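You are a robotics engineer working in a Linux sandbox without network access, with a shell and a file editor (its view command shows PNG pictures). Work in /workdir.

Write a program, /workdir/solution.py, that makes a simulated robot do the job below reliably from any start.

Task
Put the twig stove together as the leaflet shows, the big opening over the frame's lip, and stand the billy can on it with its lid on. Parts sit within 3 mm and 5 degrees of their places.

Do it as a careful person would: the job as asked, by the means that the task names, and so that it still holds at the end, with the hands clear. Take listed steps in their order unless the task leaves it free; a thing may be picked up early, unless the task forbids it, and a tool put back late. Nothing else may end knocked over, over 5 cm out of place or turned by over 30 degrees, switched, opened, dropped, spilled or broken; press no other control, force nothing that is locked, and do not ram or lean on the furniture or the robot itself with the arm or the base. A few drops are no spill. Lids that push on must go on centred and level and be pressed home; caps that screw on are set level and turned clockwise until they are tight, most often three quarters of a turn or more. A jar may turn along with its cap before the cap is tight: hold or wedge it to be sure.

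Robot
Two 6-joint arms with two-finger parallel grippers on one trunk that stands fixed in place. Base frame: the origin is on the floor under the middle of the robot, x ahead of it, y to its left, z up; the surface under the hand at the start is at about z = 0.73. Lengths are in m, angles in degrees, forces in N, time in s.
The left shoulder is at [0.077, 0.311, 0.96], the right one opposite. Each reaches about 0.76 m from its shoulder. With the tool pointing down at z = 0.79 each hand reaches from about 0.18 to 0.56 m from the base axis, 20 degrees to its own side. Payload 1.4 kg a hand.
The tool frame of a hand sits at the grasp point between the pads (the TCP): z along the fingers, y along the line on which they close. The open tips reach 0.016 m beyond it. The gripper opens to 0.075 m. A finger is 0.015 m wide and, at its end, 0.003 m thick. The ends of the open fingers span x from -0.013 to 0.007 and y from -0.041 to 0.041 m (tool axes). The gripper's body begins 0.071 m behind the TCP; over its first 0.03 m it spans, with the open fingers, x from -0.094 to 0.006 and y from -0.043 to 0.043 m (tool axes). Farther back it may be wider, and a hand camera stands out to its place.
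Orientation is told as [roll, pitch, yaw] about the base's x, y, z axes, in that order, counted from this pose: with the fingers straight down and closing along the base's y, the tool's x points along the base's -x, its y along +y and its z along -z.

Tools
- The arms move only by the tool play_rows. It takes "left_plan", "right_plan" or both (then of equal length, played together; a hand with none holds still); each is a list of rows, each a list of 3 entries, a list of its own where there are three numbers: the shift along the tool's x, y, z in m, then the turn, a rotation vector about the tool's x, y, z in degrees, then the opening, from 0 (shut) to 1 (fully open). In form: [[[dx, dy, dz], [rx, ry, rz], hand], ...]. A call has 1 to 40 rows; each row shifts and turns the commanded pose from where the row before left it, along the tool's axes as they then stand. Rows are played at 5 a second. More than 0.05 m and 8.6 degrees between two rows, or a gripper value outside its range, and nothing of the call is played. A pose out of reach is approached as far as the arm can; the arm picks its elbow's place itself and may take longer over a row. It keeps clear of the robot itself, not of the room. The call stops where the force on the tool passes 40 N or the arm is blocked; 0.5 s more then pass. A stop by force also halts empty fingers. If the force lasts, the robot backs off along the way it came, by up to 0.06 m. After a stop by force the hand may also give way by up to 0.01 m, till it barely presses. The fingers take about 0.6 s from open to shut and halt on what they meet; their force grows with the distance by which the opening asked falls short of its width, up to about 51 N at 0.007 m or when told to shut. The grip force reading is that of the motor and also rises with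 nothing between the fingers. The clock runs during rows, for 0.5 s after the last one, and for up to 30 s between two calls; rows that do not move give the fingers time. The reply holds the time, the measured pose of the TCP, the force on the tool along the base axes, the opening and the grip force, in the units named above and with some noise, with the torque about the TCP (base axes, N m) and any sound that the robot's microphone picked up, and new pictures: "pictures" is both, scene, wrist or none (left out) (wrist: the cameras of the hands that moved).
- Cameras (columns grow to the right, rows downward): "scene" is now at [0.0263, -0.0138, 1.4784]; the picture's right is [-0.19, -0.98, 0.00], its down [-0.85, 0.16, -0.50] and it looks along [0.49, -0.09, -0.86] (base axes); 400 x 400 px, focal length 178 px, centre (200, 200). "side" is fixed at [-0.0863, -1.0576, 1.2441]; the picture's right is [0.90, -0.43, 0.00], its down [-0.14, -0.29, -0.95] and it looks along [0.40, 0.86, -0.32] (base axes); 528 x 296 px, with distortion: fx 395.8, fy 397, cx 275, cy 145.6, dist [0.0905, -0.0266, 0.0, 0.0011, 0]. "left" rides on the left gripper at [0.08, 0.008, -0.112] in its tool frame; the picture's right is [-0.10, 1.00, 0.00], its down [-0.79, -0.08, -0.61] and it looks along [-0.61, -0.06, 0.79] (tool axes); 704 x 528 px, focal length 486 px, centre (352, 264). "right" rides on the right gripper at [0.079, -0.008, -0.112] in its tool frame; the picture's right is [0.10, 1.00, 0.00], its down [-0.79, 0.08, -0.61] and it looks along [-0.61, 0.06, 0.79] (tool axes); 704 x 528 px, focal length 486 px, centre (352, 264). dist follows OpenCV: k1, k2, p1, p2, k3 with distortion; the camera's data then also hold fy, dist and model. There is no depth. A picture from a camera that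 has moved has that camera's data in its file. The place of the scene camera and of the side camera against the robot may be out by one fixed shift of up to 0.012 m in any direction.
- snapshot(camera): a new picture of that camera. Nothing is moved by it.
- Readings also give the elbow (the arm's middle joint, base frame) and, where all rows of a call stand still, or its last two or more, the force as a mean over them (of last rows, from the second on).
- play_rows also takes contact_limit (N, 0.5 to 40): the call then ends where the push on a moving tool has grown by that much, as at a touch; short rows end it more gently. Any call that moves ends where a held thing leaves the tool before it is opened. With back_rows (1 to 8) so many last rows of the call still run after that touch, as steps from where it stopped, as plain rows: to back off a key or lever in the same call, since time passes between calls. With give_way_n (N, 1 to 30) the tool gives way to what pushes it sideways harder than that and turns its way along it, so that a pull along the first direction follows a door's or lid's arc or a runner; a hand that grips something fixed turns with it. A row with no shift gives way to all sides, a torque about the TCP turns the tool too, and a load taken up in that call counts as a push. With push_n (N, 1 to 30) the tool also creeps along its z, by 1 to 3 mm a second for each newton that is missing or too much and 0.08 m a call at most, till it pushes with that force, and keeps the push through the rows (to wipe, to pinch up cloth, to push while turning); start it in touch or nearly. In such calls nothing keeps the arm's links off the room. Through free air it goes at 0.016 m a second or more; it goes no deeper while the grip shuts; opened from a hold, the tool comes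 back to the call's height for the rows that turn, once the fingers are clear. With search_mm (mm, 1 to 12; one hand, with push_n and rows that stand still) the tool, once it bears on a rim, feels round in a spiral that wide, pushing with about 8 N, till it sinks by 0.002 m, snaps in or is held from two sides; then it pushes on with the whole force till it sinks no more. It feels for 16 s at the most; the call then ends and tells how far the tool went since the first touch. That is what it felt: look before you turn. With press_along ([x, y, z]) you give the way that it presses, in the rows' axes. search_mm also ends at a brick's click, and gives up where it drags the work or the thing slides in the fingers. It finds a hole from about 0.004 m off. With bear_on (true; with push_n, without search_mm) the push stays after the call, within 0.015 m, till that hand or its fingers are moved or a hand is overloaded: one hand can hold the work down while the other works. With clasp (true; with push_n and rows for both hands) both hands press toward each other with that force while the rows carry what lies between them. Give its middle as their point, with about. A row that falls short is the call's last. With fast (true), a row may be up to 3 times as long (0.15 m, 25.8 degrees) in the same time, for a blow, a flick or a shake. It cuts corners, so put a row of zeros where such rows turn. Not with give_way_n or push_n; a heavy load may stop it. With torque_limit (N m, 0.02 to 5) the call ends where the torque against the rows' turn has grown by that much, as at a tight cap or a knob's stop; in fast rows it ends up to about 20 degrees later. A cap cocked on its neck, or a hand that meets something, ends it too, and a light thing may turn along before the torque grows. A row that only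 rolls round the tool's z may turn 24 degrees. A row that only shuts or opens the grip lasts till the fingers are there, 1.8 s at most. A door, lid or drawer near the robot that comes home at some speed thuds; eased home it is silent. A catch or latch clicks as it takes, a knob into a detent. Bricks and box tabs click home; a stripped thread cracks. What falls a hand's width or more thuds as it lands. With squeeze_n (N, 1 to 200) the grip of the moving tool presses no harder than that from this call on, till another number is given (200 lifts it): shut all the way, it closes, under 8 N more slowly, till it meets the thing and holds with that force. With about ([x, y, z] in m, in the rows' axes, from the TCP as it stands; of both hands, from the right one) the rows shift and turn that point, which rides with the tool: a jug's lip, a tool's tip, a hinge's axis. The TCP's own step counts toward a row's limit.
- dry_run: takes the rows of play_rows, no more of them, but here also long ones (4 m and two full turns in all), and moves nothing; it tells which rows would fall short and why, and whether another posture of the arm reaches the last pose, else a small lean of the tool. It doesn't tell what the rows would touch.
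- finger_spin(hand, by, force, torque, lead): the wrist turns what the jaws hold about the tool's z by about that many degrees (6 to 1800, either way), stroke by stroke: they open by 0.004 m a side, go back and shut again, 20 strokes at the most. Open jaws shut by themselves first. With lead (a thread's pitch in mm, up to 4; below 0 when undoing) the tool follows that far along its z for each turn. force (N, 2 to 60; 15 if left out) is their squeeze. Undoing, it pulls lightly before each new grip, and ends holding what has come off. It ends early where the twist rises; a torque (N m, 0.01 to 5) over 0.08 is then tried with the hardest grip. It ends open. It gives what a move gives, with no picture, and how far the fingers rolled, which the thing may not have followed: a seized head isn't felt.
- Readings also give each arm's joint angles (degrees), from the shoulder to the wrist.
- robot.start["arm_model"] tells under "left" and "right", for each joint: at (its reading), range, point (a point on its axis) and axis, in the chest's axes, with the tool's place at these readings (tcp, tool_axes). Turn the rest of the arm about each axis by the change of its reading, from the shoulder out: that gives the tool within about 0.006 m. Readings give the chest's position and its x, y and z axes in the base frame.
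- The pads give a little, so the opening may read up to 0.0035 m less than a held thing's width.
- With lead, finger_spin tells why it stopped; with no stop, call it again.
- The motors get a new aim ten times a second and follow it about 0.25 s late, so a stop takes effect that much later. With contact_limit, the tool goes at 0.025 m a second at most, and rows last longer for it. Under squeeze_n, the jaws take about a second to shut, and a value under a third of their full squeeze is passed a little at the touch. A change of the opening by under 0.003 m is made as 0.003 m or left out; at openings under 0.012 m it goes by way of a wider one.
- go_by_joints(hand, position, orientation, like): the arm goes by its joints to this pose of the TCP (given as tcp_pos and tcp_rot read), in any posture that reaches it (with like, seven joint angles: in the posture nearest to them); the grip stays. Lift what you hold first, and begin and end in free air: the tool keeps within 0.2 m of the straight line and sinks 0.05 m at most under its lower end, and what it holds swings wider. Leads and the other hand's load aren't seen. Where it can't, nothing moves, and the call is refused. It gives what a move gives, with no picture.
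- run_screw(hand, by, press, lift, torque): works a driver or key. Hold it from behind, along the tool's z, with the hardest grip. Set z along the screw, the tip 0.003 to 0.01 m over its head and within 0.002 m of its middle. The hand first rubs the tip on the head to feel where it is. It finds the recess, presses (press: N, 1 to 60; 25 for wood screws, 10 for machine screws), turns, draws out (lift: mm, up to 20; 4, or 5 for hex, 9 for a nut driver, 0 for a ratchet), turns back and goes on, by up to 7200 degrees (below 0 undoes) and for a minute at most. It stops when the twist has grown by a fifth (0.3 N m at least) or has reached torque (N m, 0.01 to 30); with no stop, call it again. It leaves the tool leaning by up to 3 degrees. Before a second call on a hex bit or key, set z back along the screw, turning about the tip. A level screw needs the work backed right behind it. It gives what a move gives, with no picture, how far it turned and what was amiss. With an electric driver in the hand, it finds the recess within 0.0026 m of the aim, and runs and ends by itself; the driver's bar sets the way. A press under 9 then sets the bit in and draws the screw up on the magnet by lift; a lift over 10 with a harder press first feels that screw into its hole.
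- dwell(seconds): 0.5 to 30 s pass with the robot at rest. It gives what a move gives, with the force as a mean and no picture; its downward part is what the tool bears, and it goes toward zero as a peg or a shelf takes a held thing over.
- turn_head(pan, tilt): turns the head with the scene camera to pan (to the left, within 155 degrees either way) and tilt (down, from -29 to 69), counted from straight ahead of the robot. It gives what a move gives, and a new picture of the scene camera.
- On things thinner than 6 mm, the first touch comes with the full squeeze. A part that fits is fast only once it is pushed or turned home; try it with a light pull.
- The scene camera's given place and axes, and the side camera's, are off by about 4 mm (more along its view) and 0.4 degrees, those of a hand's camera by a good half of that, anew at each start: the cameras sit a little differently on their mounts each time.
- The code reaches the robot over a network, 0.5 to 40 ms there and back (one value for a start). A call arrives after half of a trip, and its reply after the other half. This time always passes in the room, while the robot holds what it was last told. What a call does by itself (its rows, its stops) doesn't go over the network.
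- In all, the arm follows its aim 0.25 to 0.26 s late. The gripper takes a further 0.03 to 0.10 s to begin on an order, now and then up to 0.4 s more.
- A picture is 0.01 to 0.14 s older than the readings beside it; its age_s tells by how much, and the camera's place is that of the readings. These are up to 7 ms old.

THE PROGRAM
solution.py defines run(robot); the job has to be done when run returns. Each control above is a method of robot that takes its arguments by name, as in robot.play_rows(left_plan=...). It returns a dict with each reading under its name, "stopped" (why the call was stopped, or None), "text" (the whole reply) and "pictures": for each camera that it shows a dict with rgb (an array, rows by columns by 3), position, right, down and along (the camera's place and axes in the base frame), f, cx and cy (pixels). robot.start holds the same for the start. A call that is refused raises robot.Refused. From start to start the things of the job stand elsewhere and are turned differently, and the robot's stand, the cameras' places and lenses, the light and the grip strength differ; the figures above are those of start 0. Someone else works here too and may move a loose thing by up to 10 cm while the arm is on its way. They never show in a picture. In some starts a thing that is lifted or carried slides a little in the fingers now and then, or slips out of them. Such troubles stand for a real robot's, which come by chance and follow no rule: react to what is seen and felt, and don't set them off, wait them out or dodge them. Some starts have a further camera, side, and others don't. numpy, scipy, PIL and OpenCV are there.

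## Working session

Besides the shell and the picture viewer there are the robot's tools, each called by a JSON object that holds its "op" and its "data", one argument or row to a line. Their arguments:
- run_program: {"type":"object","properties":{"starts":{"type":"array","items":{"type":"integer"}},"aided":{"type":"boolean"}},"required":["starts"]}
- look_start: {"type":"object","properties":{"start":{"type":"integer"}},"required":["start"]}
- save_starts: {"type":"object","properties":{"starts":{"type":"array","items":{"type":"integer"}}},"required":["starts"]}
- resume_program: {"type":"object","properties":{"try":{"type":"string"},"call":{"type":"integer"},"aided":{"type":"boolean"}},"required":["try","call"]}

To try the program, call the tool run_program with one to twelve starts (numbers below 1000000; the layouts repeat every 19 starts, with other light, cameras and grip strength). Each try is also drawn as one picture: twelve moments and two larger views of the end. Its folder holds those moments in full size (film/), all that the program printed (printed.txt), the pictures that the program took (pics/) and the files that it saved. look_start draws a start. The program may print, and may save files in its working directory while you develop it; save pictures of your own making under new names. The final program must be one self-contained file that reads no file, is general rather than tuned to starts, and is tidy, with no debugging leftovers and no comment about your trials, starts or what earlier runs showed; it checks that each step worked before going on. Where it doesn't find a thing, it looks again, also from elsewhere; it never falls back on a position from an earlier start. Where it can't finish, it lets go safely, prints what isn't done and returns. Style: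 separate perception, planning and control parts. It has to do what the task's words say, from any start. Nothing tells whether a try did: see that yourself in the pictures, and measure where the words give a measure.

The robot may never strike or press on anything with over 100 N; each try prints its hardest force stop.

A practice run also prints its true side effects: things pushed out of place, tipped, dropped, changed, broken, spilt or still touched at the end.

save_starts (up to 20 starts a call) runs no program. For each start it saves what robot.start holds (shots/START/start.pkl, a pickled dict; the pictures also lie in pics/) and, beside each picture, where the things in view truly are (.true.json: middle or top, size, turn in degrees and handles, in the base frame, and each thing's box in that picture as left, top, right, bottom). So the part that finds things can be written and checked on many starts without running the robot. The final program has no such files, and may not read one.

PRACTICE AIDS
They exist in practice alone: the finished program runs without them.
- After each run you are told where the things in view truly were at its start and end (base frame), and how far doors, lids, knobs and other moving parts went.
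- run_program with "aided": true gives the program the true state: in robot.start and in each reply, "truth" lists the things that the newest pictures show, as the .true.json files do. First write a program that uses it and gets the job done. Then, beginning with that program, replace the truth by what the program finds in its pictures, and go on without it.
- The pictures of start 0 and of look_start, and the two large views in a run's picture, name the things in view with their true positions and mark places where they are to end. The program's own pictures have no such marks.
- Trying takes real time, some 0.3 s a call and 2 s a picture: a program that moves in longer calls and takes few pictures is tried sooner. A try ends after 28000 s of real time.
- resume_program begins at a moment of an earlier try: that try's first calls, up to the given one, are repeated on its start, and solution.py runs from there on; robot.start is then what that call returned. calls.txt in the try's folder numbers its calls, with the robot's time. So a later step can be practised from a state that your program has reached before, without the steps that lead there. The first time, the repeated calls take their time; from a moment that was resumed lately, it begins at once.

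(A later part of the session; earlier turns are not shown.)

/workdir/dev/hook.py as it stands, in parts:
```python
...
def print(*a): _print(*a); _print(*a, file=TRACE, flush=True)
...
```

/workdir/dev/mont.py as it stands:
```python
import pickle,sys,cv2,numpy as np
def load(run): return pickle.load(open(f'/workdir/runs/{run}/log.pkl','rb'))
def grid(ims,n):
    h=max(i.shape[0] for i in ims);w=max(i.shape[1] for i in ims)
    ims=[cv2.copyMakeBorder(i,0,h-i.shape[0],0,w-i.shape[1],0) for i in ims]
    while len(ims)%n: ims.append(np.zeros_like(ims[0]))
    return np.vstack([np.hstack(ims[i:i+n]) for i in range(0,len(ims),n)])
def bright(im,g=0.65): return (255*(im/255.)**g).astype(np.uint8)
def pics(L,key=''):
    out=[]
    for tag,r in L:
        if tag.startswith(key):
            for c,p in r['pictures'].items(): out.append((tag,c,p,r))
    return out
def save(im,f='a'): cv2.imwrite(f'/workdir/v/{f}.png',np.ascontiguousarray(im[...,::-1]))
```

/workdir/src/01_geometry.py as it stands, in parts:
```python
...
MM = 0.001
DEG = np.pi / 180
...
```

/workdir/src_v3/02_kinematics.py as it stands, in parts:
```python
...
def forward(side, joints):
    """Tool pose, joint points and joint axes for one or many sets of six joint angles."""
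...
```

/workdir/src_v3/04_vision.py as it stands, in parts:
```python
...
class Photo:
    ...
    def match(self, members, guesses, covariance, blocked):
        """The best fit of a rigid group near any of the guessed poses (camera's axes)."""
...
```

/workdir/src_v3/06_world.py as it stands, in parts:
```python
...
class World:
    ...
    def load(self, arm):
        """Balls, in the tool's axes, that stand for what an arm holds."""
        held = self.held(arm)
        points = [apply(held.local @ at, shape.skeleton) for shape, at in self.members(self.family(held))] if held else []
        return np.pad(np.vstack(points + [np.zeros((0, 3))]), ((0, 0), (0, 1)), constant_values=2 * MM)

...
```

View /workdir/v/a.png

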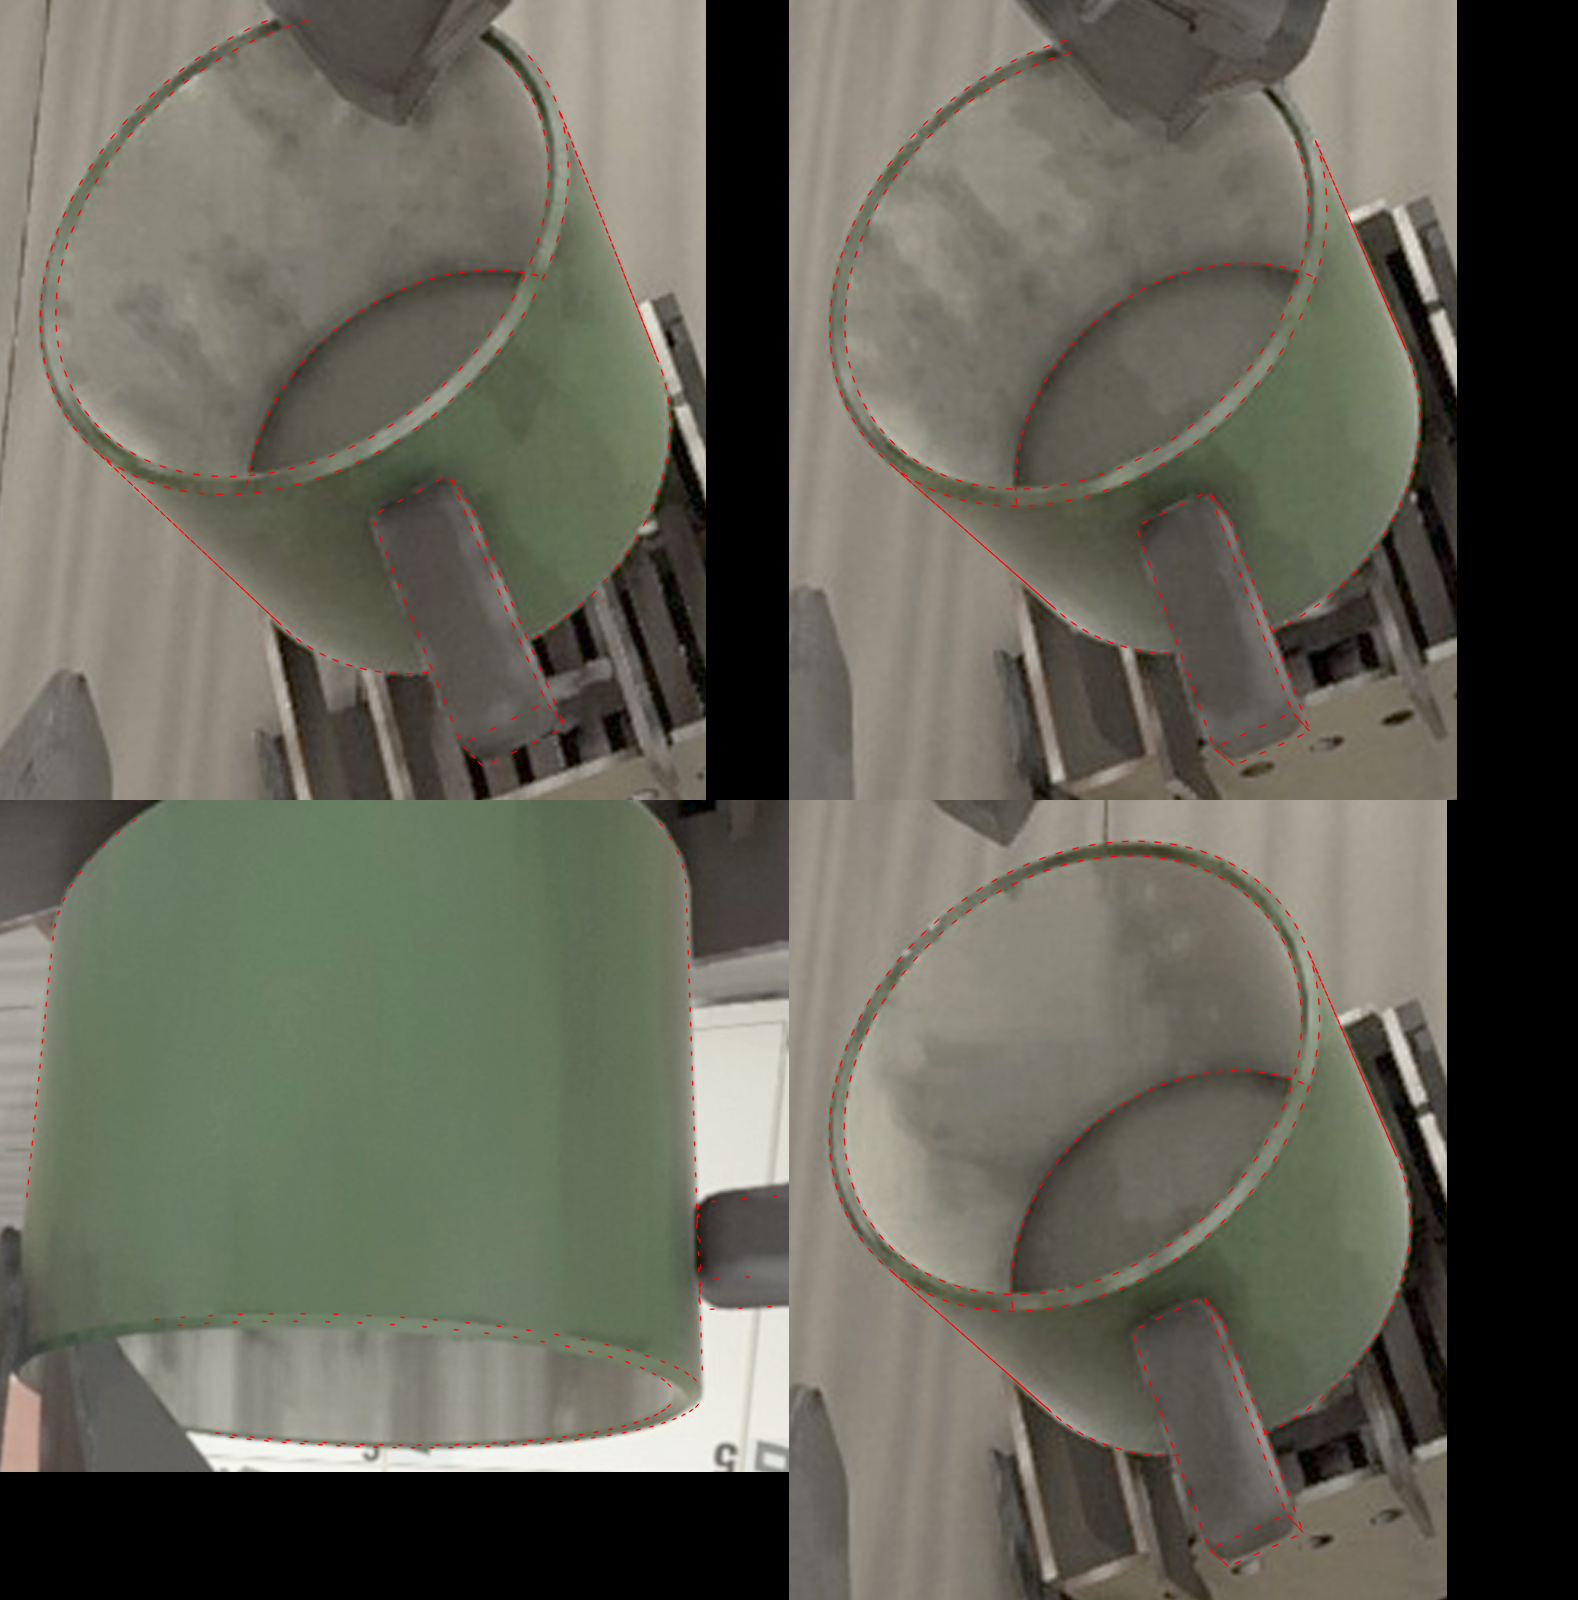

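```bash
cd /workdir; grep -n -B14 -A22 -m1 "Trying again: the vent plate is not" runs/020_start16/trace.txt | cut -c1-230; echo ======; grep -n -B14 -A12 -m1 "Trying again: the fingers" runs/020_start3/trace.txt | cut -c1-230; echo ======; grep -n -B14 -A6 -m1 "Trying again: the fingers" runs/020_start4/trace.txt | cut -c1-230
```

```text
168- 808    = err [0.5 0.4 2.5] [-0.2  0.1  0.3] TRUE [0.2 0.9 2.2] yaw 0 tilt 0 
169- 811   bed True [0.4 0.3 0.5]
170- 816   #47 l frame*:0.83n945 d0.2,0.0 | frame:0.85n484 d0.4,0.1 | grate:0.84n458 d0.4,0.1 | can:0.86n86 d0.4,0.0
171- 821   #48 r frame*:0.83n1246 d0.1,0.0 | frame:0.85n580 d0.3,0.1 | grate:0.84n673 d0.5,0.0 | holder*:0.76n518 d0.1,0.0 | rest*:0.71n78 d0.0,0.0
172- 821   = err [0.8 0.6 0.2] [ 0.  -0.   0.2] TRUE [0.2 0.9 0.2] yaw 0 tilt 0 
173- 824  pick left vent plate tilt28
174- 824   grasp left vent plate tilt28
175- 824    hover left tilt28 34.0 320.0
176- 831    #49 l holder*:0.65n351 d2.1,0.2 | plate:0.73n108 d0.0,0.0 | frame*:0.85n1231 d0.2,0.0 | lid:0.81n92 d0.4,0.0 | can:0.86n91 d0.4,0.1 | rest*:0.88n109 d0.2,0.0
177- 834    settle 2 moves -> 0.9
178- 838    #50 l holder*:0.59/0.59n383 d0.5,0.1 | plate:0.71n124 d0.0,0.0 | frame*:0.83n1003 d0.3,0.0 | lid:0.63n79 d1.0,0.1 | can:0.90n94 d1.1,0.1 | rest*:0.77n64 d0.2,0.0
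179- 841    settle 1 moves -> 0.3
180- 844    width 2.3
181- 851   #51 l plate:0.44n112 (-20.3) | frame*:0.78n1022 d0.9,0.1 | lid:0.66n145 d1.1,0.1 | holder*:0.62/0.62n276 d0.7,0.2 | rest*:0.76n54 d0.1,0.0
182:Trying again: the vent plate is not where it was.
183- 851  relocate vent plate 
184-Trying again: no hand can look at the vent plate.
185- 851  relocate vent plate 
186-Trying again: no hand can look at the vent plate.
187- 851  relocate vent plate 
188-Trying again: no hand can look at the vent plate.
189- 851  relocate vent plate 
190- 875   #52 r plate:0.76n220 d2.7,0.4 | frame*:0.90n99 d1.6,0.1 | holder*:0.70n616 d0.8,0.2
191- 875  place left vent plate  at[ 0. 52. 12.]
192- 875   hover left tilt28 100.0 0.0
193- 910   #53 r frame*:0.80n1405 d1.8,0.2 | frame:0.90n584 d0.7,0.1 | plate:0.84n261 d3.8,0.2 | can:0.89n37 d1.3,0.1 | holder*:0.87n276 d0.2,0.2 | rest*:0.88n394 d0.1,0.0
194- 910   = err [ -2.2  -1.2 117.3] [-0.3 -0.2 -0. ] TRUE [ -2.8   0.8 116. ] yaw 0 tilt 0 
195- 910   align left vent plate frame at[ 0. 52. 12.] 88.0
196- 915    settle 2 moves -> 1.4
197- 918    #54 r frame*:0.83n1179 d0.2,0.0 | frame:0.90n488 d0.2,0.0 | plate:0.89n282 d0.8,0.1 | can:0.83n37 d0.4,0.0 | holder*:0.84n274 d0.1,0.1 | rest*:0.88n396 d0.1,0.0
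198- 918    = err [-0.3 -1.7 97.4] [-0.1  0.1  0.1] TRUE [-1.   0.1 96. ] yaw 0 tilt 0 
199- 926    settle 5 moves -> 0.3
200- 930   sink from [ 0.2  0.1 91.7] to 80: -0.4,0.5,87.6/1.0 0.2,-0.1,82.3/0.6 0.1,-0.5,77.0/-1.1
201- 930   seat left vent plate  at[ 0. 52. 12.]
202- 941    sink from [ 0.1 -0.5 77. ] to 3: -0.5,0.2,57.9/0.9 0.2,-0.8,39.1/2.2 -0.3,-0.6,17.0/0.1 0.1,-0.2,3.0/1.6 -0.0,-0.2,1.3/1.6
203- 944    #55 l frame*:0.80n637 d0.6,0.1 | frame:0.84n275 d0.2,0.1 | plate:0.87n79 d0.0,0.0 | lid:0.76n166 d0.5,0.1 | can:0.83n285 d0.5,0.2
204- 949    #56 r frame*:0.72n584 d1.0,0.1 | frame:0.76n540 d1.6,0.2 | plate:0.90n216 d0.8,0.1 | can:0.82n39 d4.3,0.0 | holder*:0.85n270 d0.2,0.0 | rest*:0.92n401 d0.1,0.0
======
63- 325    #22 l frame:0.78n506 d0.8,0.1 | grate:0.93n716 d0.1,0.0 | holder*:0.81n110 d0.1,0.0
64- 331    #23 r frame:0.82n723 d1.3,0.1 | grate:0.77n834 d0.5,0.1 | holder*:0.68n300 d0.2,0.0 | rest*:0.83n204 d0.1,0.0
65- 331    = err [ 0.3 -1.1  1.1] [-0.1 -0.1  0. ] TRUE [ 0.9 -1.9  0.2] yaw 0 tilt 0 
66- 334   bed True [ 0.2 -0.8  0.2]
67- 339   #24 l frame*:0.86n1014 d0.2,0.0 | frame:0.85n412 d1.0,0.2 | grate:0.94n630 d1.0,0.1 | holder*:0.88n136 d0.1,0.0
68- 344   #25 r frame*:0.82n1661 d0.1,0.0 | frame:0.82n786 d0.3,0.0 | grate:0.82n876 d0.2,0.1 | holder*:0.64n561 d0.2,0.0 | rest*:0.83n204 d0.0,0.0
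69- 344   = err [ 1.1 -0.5  0.1] [ 0.  -0.1  0. ] TRUE [ 1.1 -0.9  0.2] yaw 0 tilt 0 
70- 347  pick left vent plate tilt50
71- 347   grasp left vent plate tilt50
72- 347    hover left tilt50 34.0 320.0
73- 355    #26 l holder*:0.78n160 d1.8,0.2 | plate:0.79n73 d0.0,0.0
74- 360    settle 6 moves -> 1.3
75- 361    #27 l holder*:0.76n303 d1.0,0.1 | plate:0.64n118 d0.0,0.0
76- 365    settle 3 moves -> 5.4
77:Trying again: the fingers did not get round the vent plate.
78- 368  relocate vent plate 
79- 374   #28 l holder*:0.77n754 d1.7,0.1 | plate:0.87n212 d1.5,0.1 | frame*:0.90n315 d0.2,0.0
80- 376  pick left vent plate tilt50
81- 376   grasp left vent plate tilt50
82- 376    hover left tilt50 34.0 320.0
83- 380    #29 l holder*:0.74n179 d1.1,0.1 | plate:0.69n78 d0.0,0.0
84- 381    settle 1 moves -> 0.5
85- 382    #30 l holder*:0.76n299 d0.6,0.1 | plate:0.69n117 d0.0,0.0
86- 387    width 2.2
87- 393   #31 l plate:0.79n81 d0.0,0.0 | holder*:0.85n203 d0.9,0.1
88- 395  place left vent plate  at[52. -0. 12.]
89- 395   hover left tilt50 100.0 0.0
======
130- 630    #45 l frame*:0.88n862 d0.2,0.0 | frame:0.82n310 d0.2,0.2 | can:0.77n65 d0.4,0.1
131- 635    #46 r frame*:0.88n698 d0.1,0.0 | frame:0.87n544 d0.2,0.1 | plate:0.92n207 d0.7,0.2 | rest*:0.86n309 d0.1,0.0
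132- 635    = err [-0.3  0.   1.9] [-0.2  0.3 -0.1] TRUE [ 0.6 -0.1  2. ] yaw 0 tilt 0 
133- 640   bed True [-0.1  0.   0.5]
134- 642   #47 l frame*:0.83n800 d0.5,0.0 | frame:0.87n398 d1.2,0.1 | plate:0.83n134 d0.0,0.0 | can:0.70n79 d1.1,0.1
135- 646   #48 r frame*:0.91n1159 d0.1,0.0 | frame:0.89n539 d0.1,0.0 | plate:0.96n225 d0.3,0.1 | holder*:0.95n79 d0.1,0.0 | rest*:0.89n376 d0.1,0.0
136- 646   = err [-0.3 -0.1  0.4] [-0.  -0.1 -0. ] TRUE [-0.4  0.1  0. ] yaw 0 tilt 0 
137- 646  pick left vent plate tilt28
138- 646   grasp left vent plate tilt28
139- 646    hover left tilt28 34.0 320.0
140- 653    #49 l holder*:0.67n157 d2.9,0.4 | plate:0.72n102 d0.0,0.0 | frame*:0.86n711 d1.7,0.2 | can:0.87n181 d1.3,0.1
141- 656    settle 2 moves -> 0.6
142- 659    #50 l holder*:0.67n204 d1.5,0.3 | plate:0.71n133 d0.0,0.0 | frame*:0.84n725 d0.1,0.0 | can:0.93n64 d1.0,0.1
143- 664    settle 4 moves -> 4.8
144:Trying again: the fingers did not get round the vent plate.
145- 666  relocate vent plate 
146- 674   #51 l holder*:0.70n448 d1.9,0.2 | plate:0.90n180 d1.9,2.2
147- 674  pick left vent plate tilt20
148- 674   grasp left vent plate tilt20
149- 674    hover left tilt21 34.0 320.0
150- 682    #52 l holder*:0.88n194 d1.1,0.1 | plate:0.59n109 d0.0,0.0 | frame*:0.85n730 d0.6,0.1 | can:0.84n104 d3.1,0.3
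```

```bash
cd /workdir; grep -n -A100 -m1 "place .* billy can" runs/020_start4/trace.txt | grep -E "err|sink|settle|Try|pick|place|bed|inspect" | cut -c1-200 | head -70
```

```text
277:1129  place right billy can  at[  0.   0. 128.]
281-1157   = err [-3.   8.7 27.9] [1.6 1.  2.1] TRUE [-2.4  9.  27. ] yaw 2 tilt 2 [0, 0]
283-1163    settle 3 moves -> 1.2
286-1171    = err [0.6 0.2 8.6] [ 0.3 -0.1 -0.1] TRUE [0.2 0.3 8. ] yaw 0 tilt 1 [0, 0]
287-1174    settle 3 moves -> 0.4
288-1175   sink from [-0.1  0.4  4.1] to 4: -0.4,-0.2,3.7/1.0
290-1177    sink from [-0.4 -0.2  3.7] to 3: 0.3,-0.2,3.5/2.1
293-1182    = err [ 0.8 -0.   4.1] [-0.2 -0.1  0. ] TRUE [0.2 0.3 4. ] yaw 0 tilt 0 [0, 0]
294-1183    sink from [ 0.8 -0.   4.1] to 3: 0.1,-0.1,2.0/0.6
297-1189    = err [0.6 0.1 2.1] [ 0.  -0.1  0.2] TRUE [0.4 1.3 2. ] yaw 0 tilt 0 [0, 0]
298-1191   bed True [0.4 0.1 0.3]
301-1196   = err [1.1 1.6 0.3] [ 0.1 -0.1 -0.1] TRUE [0.5 2.3 0. ] yaw 0 tilt 0 [2, 0]
302-Trying again: the billy can is not seated.
303-1197  pick left billy can tilt20
307-1205    settle 1 moves -> 0.7
311-1218  place left billy can  at[  0.   0. 128.]
315-1243   = err [ 0.9  3.2 25.6] [ 0.6 -0.5 -0.7] TRUE [ 0.7  3.3 26. ] yaw 0 tilt 1 [13, 0]
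317-1247    settle 3 moves -> 2.3
320-1254    = err [-1.7 -1.9 10.8] [-0.3  0.1  0.1] TRUE [-2.  -1.8 11. ] yaw 1 tilt 0 [13, 0]
321-1257    settle 1 moves -> 1.5
324-1263    = err [0.3 1.  8.3] [ 0.3 -0.2 -0.2] TRUE [0.4 1.3 8. ] yaw 0 tilt 0 [13, 0]
325-1269    settle 6 moves -> 0.9
326-1270   sink from [0.9 0.  4.4] to 4: 0.2,-0.4,3.5/0.8
328-1271    sink from [ 0.2 -0.4  3.5] to 3: -0.0,-0.2,3.5/2.1
331-1277    = err [ 0.6 -1.2  4.3] [-0.2 -0.2  0.1] TRUE [ 0.1 -1.1  4. ] yaw 1 tilt 0 [13, 0]
332-1279    sink from [ 0.6 -1.2  4.3] to 3: 0.4,-1.0,2.1/0.7
333-1286    settle 6 moves -> 0.9
336-1292    = err [-1.4  0.7  0.4] [ 0.  -0.  -0.1] TRUE [-1.7  0.2  0. ] yaw 1 tilt 0 [13, 0]
337-1292    sink from [-1.4  0.7  0.4] to 3:
338-1294    settle 1 moves -> 0.7
341-1300    = err [-0.7  0.8  2.6] [ 0.1 -0.1 -0. ] TRUE [-1.6  1.2  2. ] yaw 1 tilt 0 [13, 0]
342-1303   bed True [-0.7  0.8  0.5]
345-1308   = err [-1.4  1.2  0.2] [-0.1  0.1  0.5] TRUE [-1.6  1.2  0. ] yaw 1 tilt 0 [13, 3]
346-Trying again: the billy can is not seated.
347-1309  pick left billy can tilt20
351-1313    settle 1 moves -> 0.7
353-1320    settle 4 moves -> 3.4
356-1326  place left billy can  at[  0.   0. 128.]
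360-1349   = err [-2.1  2.2 31.1] [-0.1 -0.5 -0.9] TRUE [-2.6  1.7 30. ] yaw 0 tilt 1 [13, 0]
362-1352    settle 2 moves -> 1.1
365-1356    = err [0.2 0.8 7.4] [ 0.4 -0.1  0.1] TRUE [0.4 0.9 7. ] yaw 1 tilt 0 [13, 0]
366-1362    settle 3 moves -> 0.6
367-1362   sink from [-0.4  0.4  3.6] to 4:
369-1363    sink from [-0.4  0.4  3.6] to 3: 0.9,0.0,2.2/0.8
370-1369    settle 6 moves -> 1.4
373-1374    = err [-0.  -1.2  5.9] [-0.4 -0.1  0.1] TRUE [ 1.1 -1.2  5. ] yaw 1 tilt 0 [13, 0]
374-1377    sink from [-0.  -1.2  5.9] to 3: 0.6,-1.1,3.0/1.6 -0.5,-0.5,0.3/0.4
375-1384    settle 5 moves -> 0.7
```

```bash
cd /workdir/dev; export OMP_NUM_THREADS=1; cat > mv.py <<'E'
from lib import *
L,M=mont.load(sys.argv[1]);n=int(sys.argv[2])
for m in M:
    if m['pic']==n:
        a=forward(m['side'],m['aim']).tool;b=forward(m['side'],m['q1']).tool
        print(m['side'][0],m['n'],int(m['touching']),'off',((b-a)[:3,3]/MM).round(1),'dq',((m['q1']-m['aim'])/DEG).round(1),'dc',((m['c1']-m['c0'])/DEG).round(1),'F',m['reply'][m['side']+'_contact_force'],'q',(m['q1']/DEG).round(0))
E
python3 mv.py 020_start3 27; python3 mv.py 020_start4 50
```

```text
l 5 1 off [ 0.5 -0.3  3.2] dq [-0.  -0.6  0.4 -0.3  0.1  0. ] dc [-0.1  2.7  4.8 -6.1 -0.1  0. ] F [-0.5, -0.7, 0.8] q [-17.  62.  51.  73.  51. 102.]
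l 1 0 off [-0.9  0.6  3.3] dq [ 0.  -0.5  0.2  0.4  0.1 -0. ] dc [ 0.1  0.  -0.9  0.8 -0.   0. ] F [-1.6, 1.8, -0.3] q [-17.  62.  50.  73.  51. 102.]
l 1 0 off [ 3.  -1.1  0.1] dq [ 0.   0.3 -0.6 -0.4 -0.1 -0.2] dc [-0.   0.4 -0.1 -1.  -0.1  0. ] F [-1.6, 1.0, 0.0] q [-17.  63.  50.  73.  51. 102.]
l 1 0 off [-4.8  1.1 -4.7] dq [-0.  -0.3  1.7 -0.6 -0.1 -0.2] dc [-0.  -1.6  1.2  1.   0.2  0.2] F [1.0, -1.1, -0.6] q [-17.  63.  52.  72.  51. 102.]
l 1 1 off [ 1.5 -0.1 -0.2] dq [ 0.1  0.1 -0.1 -0.3 -0.  -0.1] dc [ 0.   0.6  0.4 -0.7 -0.1 -0.2] F [0.2, -0.3, -0.4] q [-17.  63.  52.  72.  51. 102.]
l 5 0 off [0.5 0.7 0.2] dq [ 0.1 -0.2  0.2 -0.3  0.  -0. ] dc [ 0.1 -2.3 -5.1  6.3 -0.  -0.1] F [0.0, 0.3, -0.4] q [-17.  61.  47.  78.  51. 102.]
l 12 0 off [ 1.4  0.7 -2. ] dq [-0.   0.1  0.2 -0.5  0.3 -0.1] dc [ 15.3 -15.3   6.8  -0.3 -62.5 -36.2] F [0.5, -0.2, 0.2] q [ -2.  46.  53.  78. -11.  65.]
l 5 1 off [1.4 1.3 2.3] dq [ 0.1  0.4 -1.3  1.   0.1 -0.2] dc [ 0.1  1.9  5.5 -7.8 -0.1  0.2] F [-0.1, 0.0, 0.4] q [  3.  55.  58.  50. -21. -64.]
l 1 0 off [ 3.  -0.8  1.7] dq [-0.1  0.4 -1.1  0.4  0.1 -0.1] dc [-0.2 -1.4  0.   0.   0.1  0. ] F [1.1, -0.3, 0.1] q [  3.  55.  59.  50. -21. -64.]
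l 1 0 off [ 0.5  1.1 -1.6] dq [ 0.1  0.3 -0.2  0.   0.1 -0.2] dc [ 0.3 -0.3  0.5 -0.2 -0.2  0. ] F [0.2, 0.2, -0.2] q [  3.  55.  59.  49. -21. -64.]
l 1 0 off [-2.1 -0.8 -0.8] dq [-0.1 -0.1  0.3  0.2  0.1 -0.1] dc [-0.3 -0.3  0.1  0.3  0.   0.2] F [-1.2, -0.3, -0.1] q [  3.  54.  60.  50. -21. -64.]
l 1 0 off [4.1 0.9 5.7] dq [ 0.1 -0.1 -0.9  0.1 -0.1 -0.1] dc [ 0.2  1.1 -1.  -0.4 -0.   0. ] F [-0.9, 0.0, -0.4] q [  3.  54.  59.  50. -22. -64.]
l 1 1 off [ 0.  -0.1  0.2] dq [-0. -0. -0.  0.  0.  0.] dc [-0.1 -0.4 -0.   0.5  0.1 -0.1] F [0.6, 0.3, 0.7] q [  3.  54.  59.  50. -22. -64.]
l 5 0 off [-2.4  0.5 -4.8] dq [ 0.1  0.1  0.9 -0.3 -0.  -0. ] dc [-0.  -1.9 -6.1  7.2  0.   0. ] F [0.7, -0.1, -1.2] q [  3.  53.  54.  56. -22. -64.]
l 21 0 off [-0.1 -4.2  0.8] dq [-0.3 -0.2  0.4 -0.4 -0.7  0.3] dc [  4.8 -16.3  23.4  -4.9  11.1 160.2] F [1.8, -0.5, 0.1] q [  7.  36.  77.  52. -11.  97.]
```

```bash
cd /workdir; grep -A60 " leave" runs/020_start6/trace.txt | grep -E "err|sink|settle|Try|pick|place|bed|inspect|Could" | cut -c1-200 | head -20; grep -h -B3 -A40 "put_back" runs/020_start4/trace.txt runs/020_start9/trace.txt runs/020_start5/trace.txt| grep -E "put_back|place|sink|err" | cut -c1-200 | head -30; python3 - <<'E'
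import sys,glob,re,collections
C=collections.Counter()
for f in glob.glob('/workdir/runs/020*/trace.txt')+glob.glob('/workdir/runs/019*/trace.txt'):
    cur=None
    for l in open(f):
        m=re.match(r' *\d+ +place \w+ (.*?) +at',l)
        if m: cur=m.group(1);n=0
        if ' align ' in l: n+=1
        if re.match(r' *\d+ +seat ',l): C[cur,n]+=1
print(sorted(C.items()))
E
```

```text
2625    place right pot bar  at[ 0. 21.  8.]
2647     = err [-2.4  5.2 48.3] [ 1.   1.1 -0.5] TRUE [  0.9 -47.7  90.4] yaw 0 tilt 1 
2651      settle 2 moves -> 1.0
2653      = err [-0.2  1.7 25. ] [0.7 0.3 0. ] TRUE [ -1.3 -43.2  67.4] yaw 1 tilt 1 
2656      settle 2 moves -> 0.7
2660     sink from [ 0.6 -0.1 20.4] to 8: -0.6,2.3,13.5/-1.9 0.9,-1.7,10.0/-0.4 0.5,-1.3,7.9/0.9
2664      sink from [ 0.5 -1.3  7.9] to 3: 0.8,-1.1,7.6/6.3 1.5,-1.3,7.3/12.2
2666      = err [ 1.1 -1.   7.2] [-0.1 -0.3  0. ] TRUE [ -0.7 -40.2  50.4] yaw 1 tilt 1 
2672      sink from [ 1.1 -1.   7.2] to 3: 0.8,-1.5,7.4/6.0 1.5,-1.3,7.2/11.8
2673      = err [ 1.3 -1.2  7.3] [-0.1 -0.2 -0. ] TRUE [ -1.7 -40.   50.4] yaw 0 tilt 1 
2678      sink from [ 1.3 -1.2  7.3] to 3: 0.5,-2.2,7.4/6.0 1.1,-2.2,7.2/11.8
2680      = err [ 1.1 -1.5  7.6] [-0.3 -0.1  0.1] TRUE [ -1.7 -40.   50.4] yaw 0 tilt 1 
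2685      sink from [ 1.1 -1.5  7.6] to 3: 0.8,-1.9,7.8/6.5 1.0,-1.8,7.5/12.6
2687      = err [ 1.1 -1.4  7.6] [-0.3 -0.1  0.2] TRUE [ -1.7 -40.   50.4] yaw 0 tilt 1 
2692      sink from [ 1.1 -1.4  7.6] to 3: 0.7,-1.9,8.1/6.8 1.0,-1.9,7.8/13.2
2694      = err [ 1.2 -2.   7.8] [-0.4 -0.1 -0. ] TRUE [ -1.7 -40.   50.4] yaw 0 tilt 1 
2699      sink from [ 1.2 -2.   7.8] to 3: 1.1,-2.3,8.1/6.8 1.0,-2.2,7.8/13.2
2701      = err [ 1.2 -2.1  7.9] [-0.5 -0.   0.1] TRUE [ -1.5 -39.1  50.4] yaw 0 tilt 1 
2705      sink from [ 1.2 -2.1  7.9] to 3: 1.1,-2.2,8.3/6.9 1.1,-2.1,7.9/13.4
2707      = err [ 1.2 -2.2  7.9] [-0.6 -0.1 -0. ] TRUE [ -1.5 -39.1  50.4] yaw 0 tilt 2 
1438  put_back left
1451   sink from [-2.6 -0.1 34. ] to -6: 2.3,2.8,23.1/-2.8 2.1,0.3,16.7/-1.2 1.4,2.2,7.6/-2.4 1.9,0.8,2.8/0.9 -2.1,-1.0,2.7/8.8
1469  place left pot bar  at[  0.  24. 104.]
1487   = err [-0.7 -2.7 47.2] [-0.8 -0.3 -0. ] TRUE [-1.5 -2.4 47. ] yaw 0 tilt 1 
1497    = err [ 0.8  3.2 19.9] [ 0.5 -0.2  0. ] TRUE [ 0.3  3.4 19. ] yaw 0 tilt 1 
1506    = err [-0.7  0.9 24.1] [-0.   0.1  0.2] TRUE [-1.1  0.6 24. ] yaw 0 tilt 0 
1520   sink from [-1.  -0.5 20.2] to 6: -0.0,0.3,14.2/-1.1 -0.2,-1.0,12.4/2.2 0.2,1.0,4.6/-0.7
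1521    sink from [0.2 1.  4.6] to 3: 0.9,-0.0,0.9/-0.5
1524    = err [ 0.5 -0.3  1.3] [-0.1 -0.   0.1] TRUE [-0.2 -0.6  1. ] yaw 0 tilt 0 
1536   = err [ 0.3 -0.7  0.9] [-0.6 -0.  -0.1] TRUE [-0.4 -1.6  0. ] yaw 0 tilt 0 
[(('billy can', 1), 14), (('feed plate', 1), 10), (('feed plate', 2), 1), (('grate', 1), 12), (('grate', 2), 1), (('lid', 1), 10), (('pot bar', 1), 38), (('vent plate', 1), 29), (('vent plate', 2), 4)]
```

```bash
cd /workdir; for r in 020_start5 019_start1 016_start0 016_start1; do echo "== $r"; grep -B7 -A7 "TEXT" runs/$r/trace.txt | cut -c1-330 | grep -vE "^ *[0-9]+ +#[0-9]+ . frame|Trying|!!" ; done
```

```text
== 020_start5
1242   grasp right lid tilt36
1242    hover right tilt36 30.0 586.7
1247    #113 r lid:0.86n111 d1.3,0.2
1248    settle 2 moves -> 1.0
1249    #114 r lid:0.78n139 d0.6,0.1
1250    settle 2 moves -> 0.6
1253    width 18.5
1255   TEXT t: 705.6 / left_tcp_pos: [0.4695, 0.1216, 0.958] / left_tcp_rot: [-42.7, 56.9, 44.7] / left_contact_force: [-0.2, -0.9, 0.0] / left_moment: [0.02, 0.0, 0.04] / left_grip_width: 0.0748 / left_grip_force: 0.1 / left_joint angles: [1.3, 37.6, 0.0, 91.5, 42.4, 24.0, 75.4] / left_elbow: [0.2409, 0.296, 1.1692] / right_tcp
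1257  relocate lid 
1257   find lid
1271    #115 l search lid:0.82n169 d20.9,0.2
1272    #115 l lid:0.82n169 d20.9,0.2 | lid:0.83n169 d0.7,0.1
1272  pick right lid tilt36
== 019_start1
1102   grasp right lid tilt36
1102    hover right tilt36 30.0 586.7
1108    #123 r lid:0.86n100 d3.5,0.3 | frame*:0.82n960 d0.6,0.1 | rest:0.95n68 d0.9,0.1
1110    settle 1 moves -> 1.4
1112    #124 r lid:0.77n152 d0.8,0.0 | frame*:0.82n653 d0.1,0.0
1114    settle 3 moves -> 0.8
1117    width 18.6
1119   TEXT t: 813.5 / left_tcp_pos: [0.4956, 0.0507, 0.9422] / left_tcp_rot: [-45.6, 20.1, 21.0] / left_contact_force: [-1.5, -0.3, -0.1] / left_moment: [0.0, 0.03, 0.01] / left_grip_width: 0.0749 / left_grip_force: 0.1 / left_joint angles: [13.1, 46.1, 0.0, 65.8, 51.0, 43.4, 50.0] / left_elbow: [0.2651, 0.2519, 1.143] / right_
1122  relocate lid 
1122   find lid
1131    #125 r search lid:0.79n170 d12.9,0.0
1132    #125 r lid:0.79n170 d12.9,0.0 | lid:0.80n170 d0.3,0.1 | frame*:0.73n272 d1.5,0.2 | rest:0.83n88 d0.5,0.2
1132  pick right lid tilt36
--
1137    #126 r lid:0.85n109 d0.7,0.1 | frame*:0.81n942 d0.6,0.1 | rest:0.95n63 d0.7,0.1
1139    settle 1 moves -> 1.1
1141    #127 r lid:0.76n145 d0.8,0.1 | frame*:0.82n658 d0.1,0.0 | rest:0.96n36 d0.3,0.0
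1144    width 18.6
1147   #128 r lid:0.67n141 d0.3,0.0 | holder:0.75n111 d0.9,0.1 | rest:0.92n138 d0.6,0.1
1148  place right lid  at[ 0.  0. 61.]
1148   hover right tilt36 19.0 0.0
1152    TEXT t: 848.0 / left_tcp_pos: [0.2805, 0.4204, 1.0003] / left_tcp_rot: [1.2, -3.2, -1.5] / left_contact_force: [0.0, 0.3, 0.1] / left_moment: [0.02, -0.01, 0.03] / left_grip_width: 0.0749 / left_grip_force: 0.0 / left_joint angles: [-24.5, 0.9, 0.0, 98.6, 77.1, 89.7, -25.9] / left_elbow: [0.082, 0.3098, 1.224] / right_tc
1155  relocate lid 
1155   find lid
1160    #129 r search lid:0.89n167 d7.7,0.0
1161    #129 r lid:0.89n167 d7.7,0.0 | lid:0.89n167 d0.3,0.2 | frame*:0.66n268 d3.0,0.3 | rest:0.69n38 d1.0,0.1
1161  inspect
== 016_start0
1962    settle 2 moves -> 0.1
1967    width 4.1
1971   #195 l can:0.90n194 d2.7,4.3 | frame*:0.71n152 d1.0,0.2
1971  place left billy can  at[  0.   0. 128.]
1971   hover left tilt28 12.0 0.0
1977    TEXT t: 1346.7 / left_tcp_pos: [0.5091, 0.0384, 0.9766] / left_tcp_rot: [2.3, -33.1, -16.0] / left_contact_force: [-0.1, 0.1, 0.0] / left_mean force: [-1.3, 0.81, -0.06] / left_moment: [0.04, -0.03, 0.01] / left_grip_width: 0.0 / left_grip_force: 39.2 / left_joint angles: [32.6, 37.7, 0.0, 58.3, 52.6, 101.2, 14.1] / left
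1980  relocate billy can 
1987  pick left billy can tilt28
1987   grasp left billy can tilt28
1987    hover left tilt28 34.0 373.3
--
2981    settle 1 moves -> 1.2
2983    width 18.5
2986   #315 l lid:0.76n119 d0.8,1.1 | frame*:0.59/0.59n167 d1.4,0.1
2987  leave
2987   put_back left
2987    hover left tilt29 12.0 0.0
2992     TEXT t: 2178.0 / left_tcp_pos: [0.35, -0.217, 0.8202] / left_tcp_rot: [-0.1, -33.1, -40.9] / left_contact_force: [0.2, -2.0, 0.8] / left_moment: [0.0, -0.01, 0.03] / left_grip_width: 0.0 / left_grip_force: 34.1 / left_joint angles: [62.6, 62.5, 0.0, 49.2, 37.1, 101.5, 18.4] / left_elbow: [0.1769, 0.074, 1.082] / right_t
Could not tidy up: the left arm was stopped (stopped in row 24 (left hand): the held thing left the tool; the commanded pose is now the measured one).
Not done; not in place: billy can, lid.
2992  end
== 016_start1
2588    settle 1 moves -> 1.4
2590    settle 2 moves -> 1.0
2591    width 18.6
2594   #254 r lid:0.75n117 d1.3,0.6 | frame*:0.72n162 d1.0,0.3
2594  put_back right
2594   hover right tilt36 12.0 0.0
2603    TEXT t: 1811.2 / left_tcp_pos: [0.2879, 0.421, 0.9954] / left_tcp_rot: [0.7, -3.4, -1.1] / left_contact_force: [0.7, 0.0, 0.0] / left_moment: [0.01, -0.02, 0.04] / left_grip_width: 0.0749 / left_grip_force: 0.0 / left_joint angles: [-24.3, 2.4, 0.0, 98.1, 76.1, 89.2, -25.4] / left_elbow: [0.088, 0.313, 1.2241] / right_tc
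2606  relocate lid 
2606   find lid
2612    #255 r search lid:0.74n170 d8.3,0.0
2612    #255 r lid:0.74n170 d8.3,0.0 | lid:0.73n170 d0.3,0.1 | frame*:0.85n220 d1.2,0.1 | rest:0.85n73 d1.1,0.1
2613  pick right billy can tilt28
```

```bash
cd /workdir; for f in runs/01[6-9]*/trace.txt runs/020*/trace.txt; do echo -n "$(basename $(dirname $f)): "; grep -E " pick \w+ (lid|billy)|left the tool; |width 1[5-9]" $f | grep -v "!!" | awk '/pick/{printf "%s ", $3 "-" $4 "-" $NF; next} /width 1/{printf "w%s ", $3; next} /Try|Could/{printf "SLIP "}'; echo; done; grep -B3 -A3 -h "left the tool" runs/020_start5/calls.txt | cut -c1-400 | head; grep "TEXT" runs/019_start1/trace.txt | cut -c560-800
```

```text
016_start0: right-billy-tilt28 left-billy-tilt28 left-billy-tilt28 SLIP left-billy-tilt28 right-lid-tilt36 w18.5 left-lid-tilt28 w18.5 left-billy-tilt28 left-lid-tilt36 left-lid-tilt36 w18.1 left-lid-tilt36 w18.5 left-billy-tilt28 right-lid-tilt36 w18.5 left-lid-tilt28 w18.5 SLIP 
016_start1: right-billy-tilt50 right-lid-tilt36 right-lid-tilt36 w18.6 right-lid-tilt36 w18.6 right-billy-tilt28 right-lid-tilt36 w18.2 right-lid-tilt36 w18.6 SLIP right-billy-tilt28 right-lid-tilt36 w18.6 
016_start15: 
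016_start2: right-billy-tilt36 left-billy-tilt20 left-lid-tilt43 w18.4 left-billy-tilt20 left-lid-tilt43 w18.4 left-lid-tilt28 w18.4 left-lid-tilt28 w18.4 left-billy-tilt20 left-lid-tilt28 w18.4 left-lid-tilt28 w18.4 left-billy-tilt20 left-lid-tilt28 left-lid-tilt28 w18.4 
017_start0: 
018_start0: 
018_start1: 
018_start2: 
019_start0: right-billy-tilt28 right-lid-tilt28 w18.5 
019_start1: right-billy-tilt43 right-lid-tilt36 w18.6 SLIP right-lid-tilt36 w18.6 SLIP right-lid-tilt36 w18.6 
019_start15: 
019_start2: right-billy-tilt50 left-billy-tilt20 left-billy-tilt20 left-billy-tilt20 left-lid-tilt43 w18.4 
020_start15: right-billy-tilt50 left-lid-tilt50 w18.2 
020_start16: left-billy-tilt43 left-lid-tilt50 w18.5 
020_start3: left-billy-tilt50 right-lid-tilt43 w18.5 
020_start4: right-billy-tilt43 left-billy-tilt20 left-billy-tilt20 left-billy-tilt20 left-billy-tilt20 left-lid-tilt28 w18.5 
020_start5: right-billy-tilt43 right-lid-tilt36 w18.5 SLIP right-lid-tilt36 w18.5 
020_start6: 
020_start7: right-billy-tilt28 right-lid-tilt36 w18.3 
020_start9: right-billy-tilt36 right-lid-tilt36 w18.5 
, 0.0, 129.1, 24.7, 52.5, -83.8] / right_elbow: [0.165, -0.3479, 1.2059] / right joints
 0.0, 115.8, 33.9, 56.1, -70.7] / right_elbow: [0.1699, -0.3318, 1.2062] / right joints 
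```

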